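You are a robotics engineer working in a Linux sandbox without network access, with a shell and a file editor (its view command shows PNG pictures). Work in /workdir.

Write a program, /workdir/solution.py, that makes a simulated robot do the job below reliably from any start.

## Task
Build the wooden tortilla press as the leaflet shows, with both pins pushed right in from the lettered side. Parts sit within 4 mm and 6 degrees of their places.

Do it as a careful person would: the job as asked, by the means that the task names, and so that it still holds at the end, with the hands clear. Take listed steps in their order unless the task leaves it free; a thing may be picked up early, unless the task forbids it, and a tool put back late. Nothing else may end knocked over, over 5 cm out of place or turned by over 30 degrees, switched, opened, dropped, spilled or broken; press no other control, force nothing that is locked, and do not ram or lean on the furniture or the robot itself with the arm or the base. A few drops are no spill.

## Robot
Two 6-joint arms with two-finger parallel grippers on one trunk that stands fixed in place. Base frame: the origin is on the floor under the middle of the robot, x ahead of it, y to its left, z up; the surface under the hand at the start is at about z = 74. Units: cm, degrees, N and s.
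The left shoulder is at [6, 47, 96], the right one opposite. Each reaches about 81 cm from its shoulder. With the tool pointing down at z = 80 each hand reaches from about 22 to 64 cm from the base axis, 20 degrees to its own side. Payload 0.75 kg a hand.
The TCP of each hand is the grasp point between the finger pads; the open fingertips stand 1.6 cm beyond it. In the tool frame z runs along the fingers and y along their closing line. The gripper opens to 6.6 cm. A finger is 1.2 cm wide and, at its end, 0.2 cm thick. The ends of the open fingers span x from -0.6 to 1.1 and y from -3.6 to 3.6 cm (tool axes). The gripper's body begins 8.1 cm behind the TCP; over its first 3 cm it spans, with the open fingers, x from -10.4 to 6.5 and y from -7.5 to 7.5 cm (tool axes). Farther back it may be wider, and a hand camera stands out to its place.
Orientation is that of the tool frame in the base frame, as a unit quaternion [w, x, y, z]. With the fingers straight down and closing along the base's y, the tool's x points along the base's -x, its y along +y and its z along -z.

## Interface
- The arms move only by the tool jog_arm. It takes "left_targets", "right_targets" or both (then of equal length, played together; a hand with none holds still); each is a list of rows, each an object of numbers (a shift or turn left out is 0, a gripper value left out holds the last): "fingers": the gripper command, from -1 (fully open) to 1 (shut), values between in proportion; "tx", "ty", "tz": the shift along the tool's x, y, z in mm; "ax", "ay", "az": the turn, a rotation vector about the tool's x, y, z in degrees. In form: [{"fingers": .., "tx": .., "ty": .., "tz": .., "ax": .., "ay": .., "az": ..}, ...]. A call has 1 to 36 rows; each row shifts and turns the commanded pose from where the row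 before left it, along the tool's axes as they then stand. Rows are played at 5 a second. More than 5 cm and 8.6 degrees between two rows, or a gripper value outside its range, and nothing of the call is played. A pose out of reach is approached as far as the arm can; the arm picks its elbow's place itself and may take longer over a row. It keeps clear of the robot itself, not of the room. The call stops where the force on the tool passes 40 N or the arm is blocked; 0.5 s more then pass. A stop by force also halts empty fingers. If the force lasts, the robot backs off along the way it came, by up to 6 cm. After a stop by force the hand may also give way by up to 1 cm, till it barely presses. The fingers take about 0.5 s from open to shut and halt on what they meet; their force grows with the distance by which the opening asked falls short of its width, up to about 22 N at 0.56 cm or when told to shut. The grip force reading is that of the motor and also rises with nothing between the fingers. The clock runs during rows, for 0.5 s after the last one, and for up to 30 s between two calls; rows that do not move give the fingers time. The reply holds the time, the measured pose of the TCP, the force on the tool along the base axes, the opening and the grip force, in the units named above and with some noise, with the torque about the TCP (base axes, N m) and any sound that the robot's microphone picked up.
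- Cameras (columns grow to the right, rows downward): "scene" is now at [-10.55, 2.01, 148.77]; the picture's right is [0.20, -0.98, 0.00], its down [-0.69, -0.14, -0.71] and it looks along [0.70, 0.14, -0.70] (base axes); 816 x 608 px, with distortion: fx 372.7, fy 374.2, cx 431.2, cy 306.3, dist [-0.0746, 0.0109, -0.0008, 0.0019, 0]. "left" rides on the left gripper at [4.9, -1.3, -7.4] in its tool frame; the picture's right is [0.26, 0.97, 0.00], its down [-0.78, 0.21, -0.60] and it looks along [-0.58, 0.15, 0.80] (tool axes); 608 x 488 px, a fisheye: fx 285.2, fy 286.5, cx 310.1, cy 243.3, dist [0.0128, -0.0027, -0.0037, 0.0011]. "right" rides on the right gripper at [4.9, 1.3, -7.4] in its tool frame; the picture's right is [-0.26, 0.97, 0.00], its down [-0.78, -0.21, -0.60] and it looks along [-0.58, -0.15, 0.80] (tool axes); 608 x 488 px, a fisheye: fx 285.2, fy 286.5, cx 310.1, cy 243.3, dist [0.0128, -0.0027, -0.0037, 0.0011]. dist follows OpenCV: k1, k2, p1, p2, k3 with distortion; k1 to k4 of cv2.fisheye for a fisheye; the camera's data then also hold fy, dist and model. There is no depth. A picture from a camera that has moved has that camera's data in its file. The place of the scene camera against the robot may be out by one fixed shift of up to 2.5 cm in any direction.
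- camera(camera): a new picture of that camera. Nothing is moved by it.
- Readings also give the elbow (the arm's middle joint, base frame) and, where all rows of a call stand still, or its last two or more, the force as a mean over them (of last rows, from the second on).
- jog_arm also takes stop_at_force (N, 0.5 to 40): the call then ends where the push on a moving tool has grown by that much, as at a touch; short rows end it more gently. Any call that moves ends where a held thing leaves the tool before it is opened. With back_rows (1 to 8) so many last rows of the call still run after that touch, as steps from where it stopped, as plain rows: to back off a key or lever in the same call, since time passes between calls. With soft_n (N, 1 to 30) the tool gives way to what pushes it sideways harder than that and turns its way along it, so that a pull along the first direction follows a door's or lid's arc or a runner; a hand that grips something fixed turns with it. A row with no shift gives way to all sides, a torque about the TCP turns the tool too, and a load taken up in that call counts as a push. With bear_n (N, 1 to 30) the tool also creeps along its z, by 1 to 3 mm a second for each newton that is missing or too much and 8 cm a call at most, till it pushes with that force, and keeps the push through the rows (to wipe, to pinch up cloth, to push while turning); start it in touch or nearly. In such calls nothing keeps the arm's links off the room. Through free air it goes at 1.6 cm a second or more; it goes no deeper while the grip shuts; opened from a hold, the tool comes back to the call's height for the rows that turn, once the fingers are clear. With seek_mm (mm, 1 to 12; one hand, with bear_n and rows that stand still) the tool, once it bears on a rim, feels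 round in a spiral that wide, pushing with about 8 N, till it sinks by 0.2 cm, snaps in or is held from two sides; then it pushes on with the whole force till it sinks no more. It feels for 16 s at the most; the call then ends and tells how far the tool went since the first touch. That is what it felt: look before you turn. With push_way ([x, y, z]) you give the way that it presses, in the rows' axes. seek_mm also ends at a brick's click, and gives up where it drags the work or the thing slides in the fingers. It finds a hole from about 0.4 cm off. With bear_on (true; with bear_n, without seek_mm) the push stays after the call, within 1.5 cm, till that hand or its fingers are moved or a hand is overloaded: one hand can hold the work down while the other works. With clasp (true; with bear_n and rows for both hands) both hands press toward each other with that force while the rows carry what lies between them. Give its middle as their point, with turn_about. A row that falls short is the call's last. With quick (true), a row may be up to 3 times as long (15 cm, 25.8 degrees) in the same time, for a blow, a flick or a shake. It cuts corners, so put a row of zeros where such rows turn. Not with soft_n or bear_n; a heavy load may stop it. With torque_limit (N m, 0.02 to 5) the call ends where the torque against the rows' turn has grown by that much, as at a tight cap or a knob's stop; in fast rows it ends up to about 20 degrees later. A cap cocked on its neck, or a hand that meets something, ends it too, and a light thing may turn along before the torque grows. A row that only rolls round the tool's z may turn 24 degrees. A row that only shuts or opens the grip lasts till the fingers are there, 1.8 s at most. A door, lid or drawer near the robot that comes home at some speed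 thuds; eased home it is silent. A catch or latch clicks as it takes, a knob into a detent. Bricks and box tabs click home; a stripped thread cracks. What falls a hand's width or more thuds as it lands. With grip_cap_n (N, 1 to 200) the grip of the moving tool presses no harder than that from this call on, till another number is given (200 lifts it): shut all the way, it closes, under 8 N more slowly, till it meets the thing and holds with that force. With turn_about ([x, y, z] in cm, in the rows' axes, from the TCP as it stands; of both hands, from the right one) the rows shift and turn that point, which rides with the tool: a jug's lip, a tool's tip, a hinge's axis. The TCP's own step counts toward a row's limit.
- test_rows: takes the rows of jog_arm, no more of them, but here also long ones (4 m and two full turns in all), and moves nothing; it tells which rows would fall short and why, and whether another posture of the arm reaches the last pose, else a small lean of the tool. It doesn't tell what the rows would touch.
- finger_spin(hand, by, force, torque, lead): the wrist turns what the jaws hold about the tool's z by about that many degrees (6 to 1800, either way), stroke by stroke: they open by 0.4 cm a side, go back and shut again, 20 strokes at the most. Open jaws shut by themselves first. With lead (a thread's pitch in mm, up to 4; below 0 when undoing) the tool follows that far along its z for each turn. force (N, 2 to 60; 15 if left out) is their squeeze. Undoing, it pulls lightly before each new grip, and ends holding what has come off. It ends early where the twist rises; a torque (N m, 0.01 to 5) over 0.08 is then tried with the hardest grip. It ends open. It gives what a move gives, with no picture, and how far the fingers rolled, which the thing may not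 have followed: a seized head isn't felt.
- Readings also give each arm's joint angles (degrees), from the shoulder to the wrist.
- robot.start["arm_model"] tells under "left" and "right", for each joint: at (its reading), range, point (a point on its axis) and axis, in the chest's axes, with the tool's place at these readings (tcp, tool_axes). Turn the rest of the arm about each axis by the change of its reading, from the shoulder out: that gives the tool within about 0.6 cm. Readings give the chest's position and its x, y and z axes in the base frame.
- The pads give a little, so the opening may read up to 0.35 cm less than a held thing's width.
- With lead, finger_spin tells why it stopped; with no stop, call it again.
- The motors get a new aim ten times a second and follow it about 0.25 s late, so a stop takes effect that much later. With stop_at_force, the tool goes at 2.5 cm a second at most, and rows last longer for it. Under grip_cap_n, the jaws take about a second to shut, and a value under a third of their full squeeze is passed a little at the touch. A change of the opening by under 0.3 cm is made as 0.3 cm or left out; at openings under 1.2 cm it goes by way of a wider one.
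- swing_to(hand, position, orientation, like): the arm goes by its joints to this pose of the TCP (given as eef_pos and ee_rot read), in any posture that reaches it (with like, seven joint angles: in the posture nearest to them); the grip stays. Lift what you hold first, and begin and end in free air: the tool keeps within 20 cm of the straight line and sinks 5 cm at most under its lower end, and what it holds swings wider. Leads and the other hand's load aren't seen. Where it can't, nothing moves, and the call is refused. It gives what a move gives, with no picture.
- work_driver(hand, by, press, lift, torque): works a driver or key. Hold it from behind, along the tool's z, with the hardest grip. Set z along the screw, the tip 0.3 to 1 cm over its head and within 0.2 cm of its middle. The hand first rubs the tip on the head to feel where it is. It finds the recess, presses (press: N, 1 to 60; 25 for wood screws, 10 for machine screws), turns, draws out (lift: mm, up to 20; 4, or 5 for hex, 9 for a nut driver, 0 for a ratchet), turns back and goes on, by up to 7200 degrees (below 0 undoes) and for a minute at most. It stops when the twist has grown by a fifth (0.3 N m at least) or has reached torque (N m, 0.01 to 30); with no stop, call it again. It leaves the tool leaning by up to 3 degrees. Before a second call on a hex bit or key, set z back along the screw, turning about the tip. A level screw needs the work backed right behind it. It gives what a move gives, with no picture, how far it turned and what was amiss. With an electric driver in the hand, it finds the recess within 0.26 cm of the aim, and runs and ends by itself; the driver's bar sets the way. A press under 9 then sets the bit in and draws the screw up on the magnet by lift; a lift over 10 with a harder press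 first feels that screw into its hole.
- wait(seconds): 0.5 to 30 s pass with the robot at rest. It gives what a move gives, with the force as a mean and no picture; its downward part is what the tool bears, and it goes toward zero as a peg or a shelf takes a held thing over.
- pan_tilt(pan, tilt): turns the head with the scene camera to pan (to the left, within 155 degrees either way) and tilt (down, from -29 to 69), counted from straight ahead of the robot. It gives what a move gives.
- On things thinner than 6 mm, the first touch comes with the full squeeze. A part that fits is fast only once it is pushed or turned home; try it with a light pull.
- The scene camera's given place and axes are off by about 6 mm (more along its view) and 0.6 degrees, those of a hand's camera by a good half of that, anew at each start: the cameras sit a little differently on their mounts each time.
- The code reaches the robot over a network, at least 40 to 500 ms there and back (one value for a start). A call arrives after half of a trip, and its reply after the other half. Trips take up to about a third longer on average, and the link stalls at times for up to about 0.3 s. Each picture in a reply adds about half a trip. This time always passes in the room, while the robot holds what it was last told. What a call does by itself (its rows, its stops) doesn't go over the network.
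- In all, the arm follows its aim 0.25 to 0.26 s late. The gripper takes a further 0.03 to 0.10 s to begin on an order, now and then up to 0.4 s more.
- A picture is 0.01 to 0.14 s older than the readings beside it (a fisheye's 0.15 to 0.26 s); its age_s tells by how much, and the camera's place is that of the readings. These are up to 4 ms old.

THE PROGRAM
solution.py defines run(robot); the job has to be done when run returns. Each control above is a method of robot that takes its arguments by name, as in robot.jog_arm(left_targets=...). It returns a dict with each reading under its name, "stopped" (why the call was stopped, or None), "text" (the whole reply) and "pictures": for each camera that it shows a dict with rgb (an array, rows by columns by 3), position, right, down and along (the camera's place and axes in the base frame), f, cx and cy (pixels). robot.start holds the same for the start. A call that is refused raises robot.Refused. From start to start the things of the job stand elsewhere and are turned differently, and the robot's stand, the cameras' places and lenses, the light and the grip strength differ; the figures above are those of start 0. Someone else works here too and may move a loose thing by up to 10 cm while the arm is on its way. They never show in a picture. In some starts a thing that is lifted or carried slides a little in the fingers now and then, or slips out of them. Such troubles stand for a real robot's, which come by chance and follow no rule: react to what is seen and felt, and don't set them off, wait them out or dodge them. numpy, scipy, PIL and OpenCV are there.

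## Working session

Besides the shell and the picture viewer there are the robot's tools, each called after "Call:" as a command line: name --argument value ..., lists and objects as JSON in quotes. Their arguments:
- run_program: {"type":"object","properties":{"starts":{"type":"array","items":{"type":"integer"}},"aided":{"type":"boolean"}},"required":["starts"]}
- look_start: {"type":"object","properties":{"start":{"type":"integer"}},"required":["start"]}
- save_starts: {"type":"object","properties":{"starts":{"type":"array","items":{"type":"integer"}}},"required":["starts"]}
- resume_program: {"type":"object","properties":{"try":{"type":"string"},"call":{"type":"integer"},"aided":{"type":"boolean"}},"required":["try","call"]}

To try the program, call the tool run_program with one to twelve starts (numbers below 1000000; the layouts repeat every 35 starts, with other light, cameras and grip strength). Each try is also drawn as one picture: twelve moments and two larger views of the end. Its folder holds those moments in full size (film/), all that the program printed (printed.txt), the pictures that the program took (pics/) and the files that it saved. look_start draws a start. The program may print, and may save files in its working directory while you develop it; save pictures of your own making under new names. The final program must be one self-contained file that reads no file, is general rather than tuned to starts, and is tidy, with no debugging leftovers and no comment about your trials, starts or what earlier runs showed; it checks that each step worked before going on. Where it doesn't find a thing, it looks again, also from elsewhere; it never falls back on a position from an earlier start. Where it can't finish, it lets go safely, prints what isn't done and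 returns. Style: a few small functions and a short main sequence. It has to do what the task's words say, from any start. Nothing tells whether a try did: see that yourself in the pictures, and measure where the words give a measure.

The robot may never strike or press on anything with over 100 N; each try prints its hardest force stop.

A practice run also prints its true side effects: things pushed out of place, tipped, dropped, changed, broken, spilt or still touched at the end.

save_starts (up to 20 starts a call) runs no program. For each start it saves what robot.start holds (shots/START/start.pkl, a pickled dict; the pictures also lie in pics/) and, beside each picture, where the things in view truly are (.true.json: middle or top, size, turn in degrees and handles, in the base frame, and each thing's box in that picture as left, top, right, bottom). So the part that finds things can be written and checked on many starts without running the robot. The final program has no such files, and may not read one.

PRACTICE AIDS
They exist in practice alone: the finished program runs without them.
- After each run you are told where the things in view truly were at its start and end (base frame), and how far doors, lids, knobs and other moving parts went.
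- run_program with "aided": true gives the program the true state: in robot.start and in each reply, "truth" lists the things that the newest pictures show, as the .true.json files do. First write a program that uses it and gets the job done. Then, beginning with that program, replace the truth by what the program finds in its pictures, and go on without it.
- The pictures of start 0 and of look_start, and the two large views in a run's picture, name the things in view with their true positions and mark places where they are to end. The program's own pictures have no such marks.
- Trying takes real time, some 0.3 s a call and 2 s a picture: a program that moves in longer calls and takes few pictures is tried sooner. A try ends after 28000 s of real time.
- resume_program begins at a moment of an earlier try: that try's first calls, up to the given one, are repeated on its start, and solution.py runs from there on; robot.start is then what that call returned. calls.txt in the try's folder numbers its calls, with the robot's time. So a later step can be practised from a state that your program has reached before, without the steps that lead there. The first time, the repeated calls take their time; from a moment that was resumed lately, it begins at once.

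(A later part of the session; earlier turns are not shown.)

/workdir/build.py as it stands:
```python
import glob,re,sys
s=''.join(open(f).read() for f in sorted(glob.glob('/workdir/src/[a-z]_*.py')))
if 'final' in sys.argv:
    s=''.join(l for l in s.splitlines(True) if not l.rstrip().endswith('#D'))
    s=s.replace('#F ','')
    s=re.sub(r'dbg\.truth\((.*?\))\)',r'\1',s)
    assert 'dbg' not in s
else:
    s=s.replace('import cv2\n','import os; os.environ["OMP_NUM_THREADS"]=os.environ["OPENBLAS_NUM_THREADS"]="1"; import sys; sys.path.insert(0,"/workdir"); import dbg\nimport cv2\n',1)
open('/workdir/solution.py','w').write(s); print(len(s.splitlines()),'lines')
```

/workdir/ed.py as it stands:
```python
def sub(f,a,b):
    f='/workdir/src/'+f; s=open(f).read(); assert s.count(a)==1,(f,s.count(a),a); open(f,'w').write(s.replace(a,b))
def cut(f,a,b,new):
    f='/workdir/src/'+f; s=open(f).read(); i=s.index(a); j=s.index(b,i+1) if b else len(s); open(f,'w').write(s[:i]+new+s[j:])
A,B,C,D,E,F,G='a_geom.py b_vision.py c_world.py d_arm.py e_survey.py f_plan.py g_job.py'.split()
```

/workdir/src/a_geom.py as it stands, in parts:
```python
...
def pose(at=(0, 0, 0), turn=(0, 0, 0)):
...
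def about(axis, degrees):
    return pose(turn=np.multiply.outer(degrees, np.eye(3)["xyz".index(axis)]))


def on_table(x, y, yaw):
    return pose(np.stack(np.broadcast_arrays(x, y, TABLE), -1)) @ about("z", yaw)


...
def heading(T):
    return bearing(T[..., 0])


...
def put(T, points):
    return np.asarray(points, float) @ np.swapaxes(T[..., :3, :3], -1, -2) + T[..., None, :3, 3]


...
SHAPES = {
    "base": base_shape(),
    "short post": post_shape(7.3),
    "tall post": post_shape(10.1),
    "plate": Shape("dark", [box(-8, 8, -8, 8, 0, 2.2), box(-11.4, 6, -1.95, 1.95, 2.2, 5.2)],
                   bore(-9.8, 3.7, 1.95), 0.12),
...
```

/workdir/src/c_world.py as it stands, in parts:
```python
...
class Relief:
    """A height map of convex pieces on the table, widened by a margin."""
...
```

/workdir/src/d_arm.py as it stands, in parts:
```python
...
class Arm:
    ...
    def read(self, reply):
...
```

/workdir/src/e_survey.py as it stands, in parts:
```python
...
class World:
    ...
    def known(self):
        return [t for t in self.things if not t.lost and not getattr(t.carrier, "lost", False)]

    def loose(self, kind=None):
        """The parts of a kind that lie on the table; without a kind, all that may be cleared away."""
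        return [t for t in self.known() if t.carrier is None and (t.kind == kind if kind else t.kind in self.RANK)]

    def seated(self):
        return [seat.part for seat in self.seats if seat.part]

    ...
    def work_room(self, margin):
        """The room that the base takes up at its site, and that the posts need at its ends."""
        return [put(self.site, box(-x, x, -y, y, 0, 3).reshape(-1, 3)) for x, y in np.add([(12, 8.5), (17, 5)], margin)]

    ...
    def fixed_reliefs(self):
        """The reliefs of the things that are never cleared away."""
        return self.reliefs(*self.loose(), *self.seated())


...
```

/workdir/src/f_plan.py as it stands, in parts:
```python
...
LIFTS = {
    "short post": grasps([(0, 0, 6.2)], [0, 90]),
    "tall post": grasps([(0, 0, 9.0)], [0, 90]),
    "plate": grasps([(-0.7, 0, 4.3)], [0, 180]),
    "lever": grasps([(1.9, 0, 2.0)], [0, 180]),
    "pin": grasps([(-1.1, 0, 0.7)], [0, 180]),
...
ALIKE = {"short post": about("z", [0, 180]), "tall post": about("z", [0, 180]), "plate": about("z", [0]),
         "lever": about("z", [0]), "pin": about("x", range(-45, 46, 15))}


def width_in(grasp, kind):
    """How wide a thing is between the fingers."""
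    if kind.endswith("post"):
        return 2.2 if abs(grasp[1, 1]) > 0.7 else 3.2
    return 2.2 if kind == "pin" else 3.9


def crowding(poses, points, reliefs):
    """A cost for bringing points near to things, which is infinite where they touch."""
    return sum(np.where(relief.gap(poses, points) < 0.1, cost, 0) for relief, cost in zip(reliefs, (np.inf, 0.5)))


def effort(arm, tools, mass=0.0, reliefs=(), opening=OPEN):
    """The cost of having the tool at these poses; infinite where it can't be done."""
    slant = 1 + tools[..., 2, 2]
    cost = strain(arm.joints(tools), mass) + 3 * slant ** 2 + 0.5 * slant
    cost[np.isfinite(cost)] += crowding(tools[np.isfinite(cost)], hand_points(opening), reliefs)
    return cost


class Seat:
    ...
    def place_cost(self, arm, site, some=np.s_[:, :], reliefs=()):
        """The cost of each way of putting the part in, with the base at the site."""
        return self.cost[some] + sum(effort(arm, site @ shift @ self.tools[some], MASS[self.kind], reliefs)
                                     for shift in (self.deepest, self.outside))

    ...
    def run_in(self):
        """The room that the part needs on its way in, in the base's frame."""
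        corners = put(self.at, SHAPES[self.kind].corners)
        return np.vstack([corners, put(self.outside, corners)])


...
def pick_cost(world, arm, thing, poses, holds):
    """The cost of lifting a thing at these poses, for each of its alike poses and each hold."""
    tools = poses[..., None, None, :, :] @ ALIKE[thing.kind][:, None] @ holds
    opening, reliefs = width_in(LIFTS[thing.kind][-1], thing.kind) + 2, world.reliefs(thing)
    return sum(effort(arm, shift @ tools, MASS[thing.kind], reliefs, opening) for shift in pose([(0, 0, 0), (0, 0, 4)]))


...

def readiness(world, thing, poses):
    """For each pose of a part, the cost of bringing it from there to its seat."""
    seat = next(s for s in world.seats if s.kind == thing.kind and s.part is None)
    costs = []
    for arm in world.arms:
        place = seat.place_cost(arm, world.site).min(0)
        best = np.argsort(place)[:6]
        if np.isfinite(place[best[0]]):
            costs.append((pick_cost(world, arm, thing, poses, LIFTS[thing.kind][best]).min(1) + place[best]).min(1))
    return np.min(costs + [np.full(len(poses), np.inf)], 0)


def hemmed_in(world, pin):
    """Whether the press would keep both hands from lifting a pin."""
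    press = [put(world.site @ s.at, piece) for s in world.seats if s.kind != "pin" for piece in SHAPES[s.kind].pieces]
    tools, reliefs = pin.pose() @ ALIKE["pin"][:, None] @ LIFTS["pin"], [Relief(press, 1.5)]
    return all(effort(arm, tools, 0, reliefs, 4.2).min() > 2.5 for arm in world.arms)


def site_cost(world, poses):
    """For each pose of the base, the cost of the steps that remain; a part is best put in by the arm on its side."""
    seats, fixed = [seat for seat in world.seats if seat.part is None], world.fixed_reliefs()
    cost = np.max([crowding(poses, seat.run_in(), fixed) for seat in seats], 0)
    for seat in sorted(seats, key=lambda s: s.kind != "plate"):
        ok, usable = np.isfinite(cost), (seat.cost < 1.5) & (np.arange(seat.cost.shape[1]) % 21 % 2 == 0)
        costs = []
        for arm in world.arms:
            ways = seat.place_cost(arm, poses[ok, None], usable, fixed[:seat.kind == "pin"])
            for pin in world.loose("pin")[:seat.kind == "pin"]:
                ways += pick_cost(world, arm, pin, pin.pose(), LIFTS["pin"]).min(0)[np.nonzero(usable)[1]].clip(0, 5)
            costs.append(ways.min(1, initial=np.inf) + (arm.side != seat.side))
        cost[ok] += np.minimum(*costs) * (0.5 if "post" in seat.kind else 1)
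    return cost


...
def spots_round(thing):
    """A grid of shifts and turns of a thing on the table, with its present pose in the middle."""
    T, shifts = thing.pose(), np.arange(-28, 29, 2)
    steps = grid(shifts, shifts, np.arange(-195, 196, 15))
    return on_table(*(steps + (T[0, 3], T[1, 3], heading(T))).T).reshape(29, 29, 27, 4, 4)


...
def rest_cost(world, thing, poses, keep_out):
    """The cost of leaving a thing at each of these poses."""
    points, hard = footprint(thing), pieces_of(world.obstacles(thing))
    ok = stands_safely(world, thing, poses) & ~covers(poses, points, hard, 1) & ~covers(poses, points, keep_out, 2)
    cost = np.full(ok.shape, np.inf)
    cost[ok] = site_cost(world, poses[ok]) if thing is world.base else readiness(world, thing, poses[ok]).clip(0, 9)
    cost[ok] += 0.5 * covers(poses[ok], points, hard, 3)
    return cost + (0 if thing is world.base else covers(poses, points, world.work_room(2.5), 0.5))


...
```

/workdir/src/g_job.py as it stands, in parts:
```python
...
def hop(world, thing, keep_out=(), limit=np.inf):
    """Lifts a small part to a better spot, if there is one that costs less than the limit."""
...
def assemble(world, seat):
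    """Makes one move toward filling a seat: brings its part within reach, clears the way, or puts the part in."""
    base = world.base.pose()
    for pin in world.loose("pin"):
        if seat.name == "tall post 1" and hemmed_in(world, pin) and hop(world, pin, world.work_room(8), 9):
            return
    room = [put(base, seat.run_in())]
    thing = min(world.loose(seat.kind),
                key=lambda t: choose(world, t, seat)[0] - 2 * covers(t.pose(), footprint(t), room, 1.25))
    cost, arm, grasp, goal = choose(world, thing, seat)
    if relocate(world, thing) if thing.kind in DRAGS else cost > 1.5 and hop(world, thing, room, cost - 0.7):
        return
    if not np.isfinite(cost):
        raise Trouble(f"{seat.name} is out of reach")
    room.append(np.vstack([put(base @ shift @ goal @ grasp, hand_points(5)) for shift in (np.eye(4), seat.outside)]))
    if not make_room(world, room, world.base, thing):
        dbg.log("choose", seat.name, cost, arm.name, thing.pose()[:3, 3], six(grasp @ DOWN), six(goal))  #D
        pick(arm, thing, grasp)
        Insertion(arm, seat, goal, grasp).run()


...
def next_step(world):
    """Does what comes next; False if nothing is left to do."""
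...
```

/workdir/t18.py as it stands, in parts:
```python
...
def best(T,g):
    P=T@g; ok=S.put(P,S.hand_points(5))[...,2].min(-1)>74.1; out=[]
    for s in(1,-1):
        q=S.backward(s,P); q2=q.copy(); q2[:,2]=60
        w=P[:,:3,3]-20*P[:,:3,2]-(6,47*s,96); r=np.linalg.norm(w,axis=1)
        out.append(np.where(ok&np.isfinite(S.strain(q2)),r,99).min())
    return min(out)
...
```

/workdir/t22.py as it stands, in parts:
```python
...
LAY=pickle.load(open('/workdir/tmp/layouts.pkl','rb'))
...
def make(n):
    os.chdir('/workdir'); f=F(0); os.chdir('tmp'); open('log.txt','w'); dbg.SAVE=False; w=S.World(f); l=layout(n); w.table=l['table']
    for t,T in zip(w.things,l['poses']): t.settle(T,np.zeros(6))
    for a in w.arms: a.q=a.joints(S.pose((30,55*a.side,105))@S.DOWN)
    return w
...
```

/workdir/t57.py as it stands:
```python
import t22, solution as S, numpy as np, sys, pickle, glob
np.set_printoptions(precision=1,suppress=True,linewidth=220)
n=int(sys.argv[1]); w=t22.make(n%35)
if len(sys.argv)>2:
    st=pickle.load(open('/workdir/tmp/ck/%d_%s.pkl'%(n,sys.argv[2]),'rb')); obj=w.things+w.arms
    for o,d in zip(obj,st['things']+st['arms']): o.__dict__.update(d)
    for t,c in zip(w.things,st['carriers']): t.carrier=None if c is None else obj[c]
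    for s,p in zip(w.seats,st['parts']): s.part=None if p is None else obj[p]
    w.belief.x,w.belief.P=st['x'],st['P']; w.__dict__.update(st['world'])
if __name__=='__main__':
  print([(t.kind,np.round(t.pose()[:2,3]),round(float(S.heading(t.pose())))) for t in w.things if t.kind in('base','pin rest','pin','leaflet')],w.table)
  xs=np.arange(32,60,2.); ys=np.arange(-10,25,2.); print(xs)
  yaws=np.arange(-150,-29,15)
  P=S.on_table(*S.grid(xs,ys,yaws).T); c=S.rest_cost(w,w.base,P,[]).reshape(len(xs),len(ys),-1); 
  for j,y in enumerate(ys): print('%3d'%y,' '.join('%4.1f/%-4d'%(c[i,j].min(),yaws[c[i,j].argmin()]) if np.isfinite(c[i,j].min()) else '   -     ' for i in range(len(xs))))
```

```bash
cd /workdir && python3 - <<'EOF'
from ed import *
sub(F,'costs.append(ways.min(1, initial=np.inf) + (arm.side != seat.side))','costs.append(ways.min(1, initial=np.inf) + (0 if arm.side == seat.side else HAND_OVER[seat.kind]))')
sub(F,'''def width_in(''','''def width_in(''')
sub(F,'''"pin": about("x", range(-45, 46, 15))}
''','''"pin": about("x", range(-45, 46, 15))}
HAND_OVER = {"short post": 3, "tall post": 3, "plate": np.inf, "lever": 5, "pin": 1}
''')
EOF
python3 build.py; python3 t22.py 28 16 | cut -c1-330; python3 - <<'EOF'
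import t22,solution as S,numpy as np
np.set_printoptions(precision=1,suppress=True,linewidth=200)
for n in 16,28:
    print([(k,T[:2,3].round(),round(S.heading(T))) for k,T in zip(["base","leaflet","pin rest","plate","lever",*["tall post","short post","pin"]*2],t22.LAY[n]['poses'])])
EOF
```

```text
1778 lines
28 rest(37,-6) 29s H:s/l D:ba/l(44,19,-117) TROUBLE lever is out of reach | 0.0l 0.0l 0.6r 1.6l 0.0l 0.1l
16 rest(47,-23) 22s D:ba/l(41,4,-82) H:s/l TROUBLE the tall post can't be moved to a better place | 0.0l 0.0l 0.0r
[('base', array([35.,  2.]), -82), ('leaflet', array([73.,  2.]), 0), ('pin rest', array([ 47., -23.]), -108), ('plate', array([55., 46.]), -112), ('lever', array([ 68., -33.]), 96), ('tall post', array([58.,  1.]), -88), ('short post', array([40., 38.]), 149), ('pin', array([ 45., -19.]), -18), ('tall post', array([ 49., -12.]), -8), ('short post', array([48., 20.]), 95), ('pin', array([ 43., -25.]), -18)]
[('base', array([52., 17.]), -87), ('leaflet', array([72., 14.]), -4), ('pin rest', array([37., -6.]), 76), ('plate', array([47., 55.]), 169), ('lever', array([ 62., -20.]), -88), ('tall post', array([ 44., -19.]), 129), ('short post', array([32., 53.]), -128), ('pin', array([34., -1.]), -14), ('tall post', array([55., -1.]), -24), ('short post', array([43., 34.]), -48), ('pin', array([32., -7.]), -14)]
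```

```bash
cd /workdir && python3 - <<'EOF'
from ed import *
cut(F,'def hemmed_in(world, pin):','def site_cost','''def hemmed_in(world, thing):
    """Whether the press, once it stands, would make it hard for both hands to lift a pin or post."""
    press = [put(world.site @ s.at, piece) for s in world.seats if s.kind != "pin" for piece in SHAPES[s.kind].pieces]
    tools, reliefs = thing.pose() @ ALIKE[thing.kind][:, None] @ LIFTS[thing.kind], [Relief(press, 1.5)]
    return all(effort(arm, tools, 0, reliefs, 4.2).min() > 2.5 for arm in world.arms)


''')
sub(G,'''    for pin in world.loose("pin"):
        if seat.name == "tall post 1" and hemmed_in(world, pin) and hop(world, pin, world.work_room(8), 9):
            return
''','''    for part in [] if world.seated() else world.loose("short post") + world.loose("tall post") + world.loose("pin"):
        if hemmed_in(world, part) and hop(world, part, world.work_room(7), 9):
            return
''')
EOF
python3 build.py; cat > t61.py <<'EOF'
import t22,solution as S,numpy as np
np.set_printoptions(precision=1,suppress=True,linewidth=220)
w=t22.make(28)
try:
    for i in range(40):
        if not S.next_step(w): break
except S.Trouble as e: print(e)
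print(t22.OUT)
lev=w.things[4]; seat=w.seats[6]
for arm in w.arms: print(arm.name,seat.place_cost(arm,w.site).min(0))
spots=S.spots_round(lev); r=S.rest_cost(w,lev,spots,[]); print(r.min(), (r<8).sum()); 
for i in np.argsort(r.ravel())[:8]: T=spots.reshape(-1,4,4)[i]; print(r.ravel()[i],T[:2,3],S.heading(T))
print([(t.kind,t.pose()[:2,3]) for t in w.known() if t.carrier is None])
print(open('/workdir/tmp/log.txt').read()[-300:])
EOF
python3 t61.py & python3 t22.py 16; wait
```

```text
1778 lines
lever is out of reach
['H:s/l', 'D:ba/l(44,19,-117)']
left [1.1 0.8 0.6 0.4 0.2 0.1 0.1 0.  0.  0.  0.  0.  0.  0.  0.1 0.1 0.2 0.4 0.6 inf inf inf inf 2.6 2.4 2.2 2.1 2.1 2.  2.  2.  2.  2.  2.  2.  2.1 2.1 2.2 2.4 2.6 2.8 inf]
right [inf inf inf inf inf inf inf inf inf inf inf inf inf inf inf inf inf inf inf inf inf inf inf inf inf inf inf inf inf inf inf inf inf inf inf inf inf inf inf inf inf inf]
9.0 0
9.0 [ 61.9 -24.5] -73.0
9.0 [ 61.9 -26.5] 92.0
9.0 [ 61.9 -26.5] 77.0
9.0 [ 61.9 -26.5] 62.0
9.0 [ 61.9 -26.5] 46.99999999999999
9.0 [ 61.9 -26.5] 31.999999999999993
9.0 [ 61.9 -26.5] 17.0
9.0 [ 61.9 -26.5] 2.0
[('base', array([44.3, 19. ])), ('leaflet', array([72.2, 13.7])), ('pin rest', array([36.9, -5.6])), ('lever', array([ 61.9, -20.5])), ('pin', array([32.2, -7.4]))]
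t 9.00 onward 9.04
   0.0 choose tall post 1 0.04 right [ 48.6  -12.1   73.95] [  0.39   0.     9.07   0.   -10.     0.  ] [  9.8    3.15   1.2   -0.    -0.   180.  ]
   0.0 choose tall post 2 0.00 right [ 57.7 -27.1  74. ] [ -0.4   0.    9.    0.   -0.  180. ] [ 9.8  -3.15  1.2   0.    0.    0.  ]

16 rest(47,-23) 37s D:ba/l(41,4,-82) H:t/r H:s/l R:lever D:le/r(47,-37,-1) | 0.0l 0.0l 0.0r 0.0r 0.8l 0.8r 0.3r 0.5r
```

```bash
cd /workdir && python3 - <<'EOF'
from ed import *
sub(F,'''        best = np.argsort(place)[:6]
        if np.isfinite(place[best[0]]):
            costs.append((pick_cost(world, arm, thing, poses, LIFTS[thing.kind][best]).min(1) + place[best]).min(1))
''','''        good = np.flatnonzero(place < place.min() + 1)
        if len(good):
            some = good[np.linspace(0, len(good) - 1, min(len(good), 8)).round().astype(int)]
            costs.append((pick_cost(world, arm, thing, poses, LIFTS[thing.kind][some]).min(1) + place[some]).min(1))
''')
EOF
python3 build.py; python3 t57.py 28 | tail -11 | cut -c1-150 & python3 t61.py; wait; cat > t62.py <<'EOF'
from t57 import *
fixed=w.fixed_reliefs()
for site in [(44,12,-105),(46,12,-105),(46,13,-100),(44,13,-105),(48,10,-100),(47,12,-90),(49,10,-90),(41,13,-90),(50,4,-80),(50,-2,-80)]:
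    P=S.on_table(*site)[None]; out=[]
    for seat in w.seats:
        usable=(seat.cost<1.5)&(np.arange(seat.cost.shape[1])%21%2==0)
        out.append('/'.join('%.1f'%seat.place_cost(arm,P[:,None],usable,fixed[:seat.kind=='pin']).min() for arm in w.arms)+('' if np.isfinite(S.crowding(P,seat.run_in(),fixed))[0] else 'r'))
    print(site,S.rest_cost(w,w.base,P,[]),*out)
EOF
python3 t62.py 28
```

```text
1779 lines
  4    -         -         -         -         -         -         -         -         -         -         -         -         -         -     
  6    -         -         -         -         -         -         -         -         -         -         -         -         -         -     
  8    -         -         -         -         -         -         -         -         -         -         -         -         -         -     
 10    -         -         -         -         -         -         -         -         -         -       9.6/-90     -         -         -     
 12    -         -         -         -         -         -         -         -         -       8.4/-90   9.7/-105    -         -         -     
 14    -         -         -         -         -         -         -       9.4/-150  8.3/-90   8.2/-90   8.7/-105    -         -         -     
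 16    -         -         -       8.4/-150  6.3/-135  8.0/-150  6.9/-105  7.2/-105  7.5/-105  7.6/-105  8.6/-105 10.2/-105    -         -     
 18    -         -         -       6.9/-90   6.9/-105  6.6/-105  6.7/-105  6.8/-105  7.1/-105  7.8/-105  8.7/-105    -         -         -     
 20    -         -         -       6.7/-90   6.8/-90   6.8/-105  6.9/-105  7.2/-105  7.7/-105  8.3/-105  9.8/-120 12.1/-120    -         -     
 22    -         -         -       7.1/-90   7.4/-90   7.1/-105  7.5/-105  7.9/-105  8.4/-120  9.4/-135 10.4/-105 11.9/-120    -         -     
 24    -         -         -       7.5/-90   8.0/-90   8.0/-105  8.3/-120  8.8/-120  9.6/-105  9.8/-105 10.4/-105 11.2/-120    -         -     
lever is out of reach
['H:s/l', 'D:ba/l(44,19,-117)']
left [1.1 0.8 0.6 0.4 0.2 0.1 0.1 0.  0.  0.  0.  0.  0.  0.  0.1 0.1 0.2 0.4 0.6 inf inf inf inf 2.6 2.4 2.2 2.1 2.1 2.  2.  2.  2.  2.  2.  2.  2.1 2.1 2.2 2.4 2.6 2.8 inf]
right [inf inf inf inf inf inf inf inf inf inf inf inf inf inf inf inf inf inf inf inf inf inf inf inf inf inf inf inf inf inf inf inf inf inf inf inf inf inf inf inf inf inf]
5.304791644058168 1
5.304791644058168 [47.9 -0.5] -28.0
9.0 [ 55.9 -34.5] 31.999999999999993
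9.0 [ 55.9 -34.5] 46.99999999999999
9.0 [ 55.9 -34.5] 62.0
9.0 [ 55.9 -32.5] 77.0
9.0 [ 55.9 -32.5] 91.99999999999999
9.0 [ 55.9 -32.5] 107.00000000000003
9.0 [ 55.9 -36.5] 167.0
[('base', array([44.3, 19. ])), ('leaflet', array([72.2, 13.7])), ('pin rest', array([36.9, -5.6])), ('lever', array([ 61.9, -20.5])), ('pin', array([32.2, -7.4]))]
 0.01 best 0.01 onward 0.01
   0.0 choose plate 0.00 left [46.7 55.  74. ] [ -1.1   0.    4.3   0.   -0.  180. ] [0.  0.  2.8 0.  0.  0. ]
   0.0 choose pin 1 0.12 left [33.8 -1.2 76.2] [-0.7  0.   0.7  0.  -0.   0. ] [-9.8 -4.2  6.5  0.   0.  90. ]
   0.0 plan lever here 9.00 best 5.30 onward 9.00

(44, 12, -105) [inf] 0.0/inf 0.0/inf inf/0.1 0.0/0.1r 0.1/inf 0.0/inf 0.0/1.6 0.0/0.0
(46, 12, -105) [inf] 0.0/inf 0.0/inf inf/0.2 0.1/0.1r 0.3/inf 0.0/inf 0.0/2.7 0.0/0.0
(46, 13, -100) [inf] 0.0/inf 0.0/inf inf/0.3 0.1/0.1r 0.2/inf 0.0/inf 0.0/inf 0.0/0.0
(44, 13, -105) [inf] 0.0/inf 0.0/inf 1.6/0.2r 0.0/0.1r 0.1/inf 0.0/inf 0.0/2.3 0.0/0.0
(48, 10, -100) [inf] 0.0/inf 0.0/inf inf/0.3 inf/0.1r 0.9/inf 0.0/inf 0.0/3.2 0.0/0.0
(47, 12, -90) [inf] 0.0/inf 0.0/inf inf/0.8 inf/0.2 0.2/inf 0.0/inf 0.0/inf 0.0/0.0
(49, 10, -90) [inf] 0.0/inf 0.0/inf inf/0.8 inf/0.2 0.8/inf 0.0/3.0 0.0/inf 0.0/0.0
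(41, 13, -90) [inf] 0.0/inf 0.0/inf 1.1/0.3r 0.0/0.1r 0.0/inf 0.0/inf 0.0/2.0 0.0/0.0
(50, 4, -80) [inf] 0.0/inf 0.0/inf inf/1.5 inf/0.1 2.0/inf 0.0/0.5 0.2/inf 0.3/0.0
(50, -2, -80) [inf] 0.1/inf 0.0/inf inf/0.4 inf/0.0 inf/inf 0.0/0.1 0.8/0.7 1.1/0.0
```

```bash
cd /workdir && python3 - <<'EOF'
from ed import *
cut(F,'def readiness(world, thing, poses):','def hemmed_in','''def readiness(world, thing, poses):
    """For each pose of a part, the cost of bringing it to its seat; out of reach, it grows with the distance."""
    seat = next(s for s in world.seats if s.kind == thing.kind and s.part is None)
    cost = np.full(len(poses), 20.0)
    for arm in world.arms:
        place = seat.place_cost(arm, world.site).min(0)
        good = np.flatnonzero(place < place.min() + 1)
        if len(good):
            some = good[np.linspace(0, len(good) - 1, min(len(good), 8)).round().astype(int)]
            direct = (pick_cost(world, arm, thing, poses, LIFTS[thing.kind][some]).min(1) + place[some]).min(1)
            later = 6 + place.min() + 0.08 * norm(poses[:, :2, 3] - (45, 40 * arm.side), axis=1)
            cost = np.min([cost, direct, later], 0)
    return cost


''')
sub(F,'readiness(world, thing, poses[ok]).clip(0, 9)','readiness(world, thing, poses[ok])')
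EOF
python3 build.py; python3 t61.py | head -3 & python3 t22.py 0;  wait
```

```text
1781 lines
0 rest(54,-5) 31s H:t/r D:ba/l(39,11,-141) D:le/r(63,-29,161) | 0.0l 0.0l 0.0r 0.1r 0.0l 1.3l 0.9r 2.3l
['H:s/l', 'D:ba/l(44,19,-117)', 'D:le/r(54,8,-118)', 'R:lever', 'R:lever', 'R:lever', 'R:lever', 'R:lever', 'R:lever', 'R:lever', 'R:lever', 'R:lever', 'R:lever', 'R:lever', 'R:lever', 'R:lever', 'R:lever', 'R:lever', 'R:lever', 'R:lever', 'R:lever', 'R:lever', 'R:lever', 'R:lever', 'R:lever', 'R:lever', 'R:lever', 'R:lever', 'R:lever', 'R:lever', 'R:lever', 'R:lever', 'R:lever']
left [1.1 0.8 0.6 0.4 0.2 0.1 0.1 0.  0.  0.  0.  0.  0.  0.  0.1 0.1 0.2 0.4 0.6 inf inf inf inf 2.6 2.4 2.2 2.1 2.1 2.  2.  2.  2.  2.  2.  2.  2.1 2.1 2.2 2.4 2.6 2.8 inf]
right [inf inf inf inf inf inf inf inf inf inf inf inf inf inf inf inf inf inf inf inf inf inf inf inf inf inf inf inf inf inf inf inf inf inf inf inf inf inf inf inf inf inf]
```

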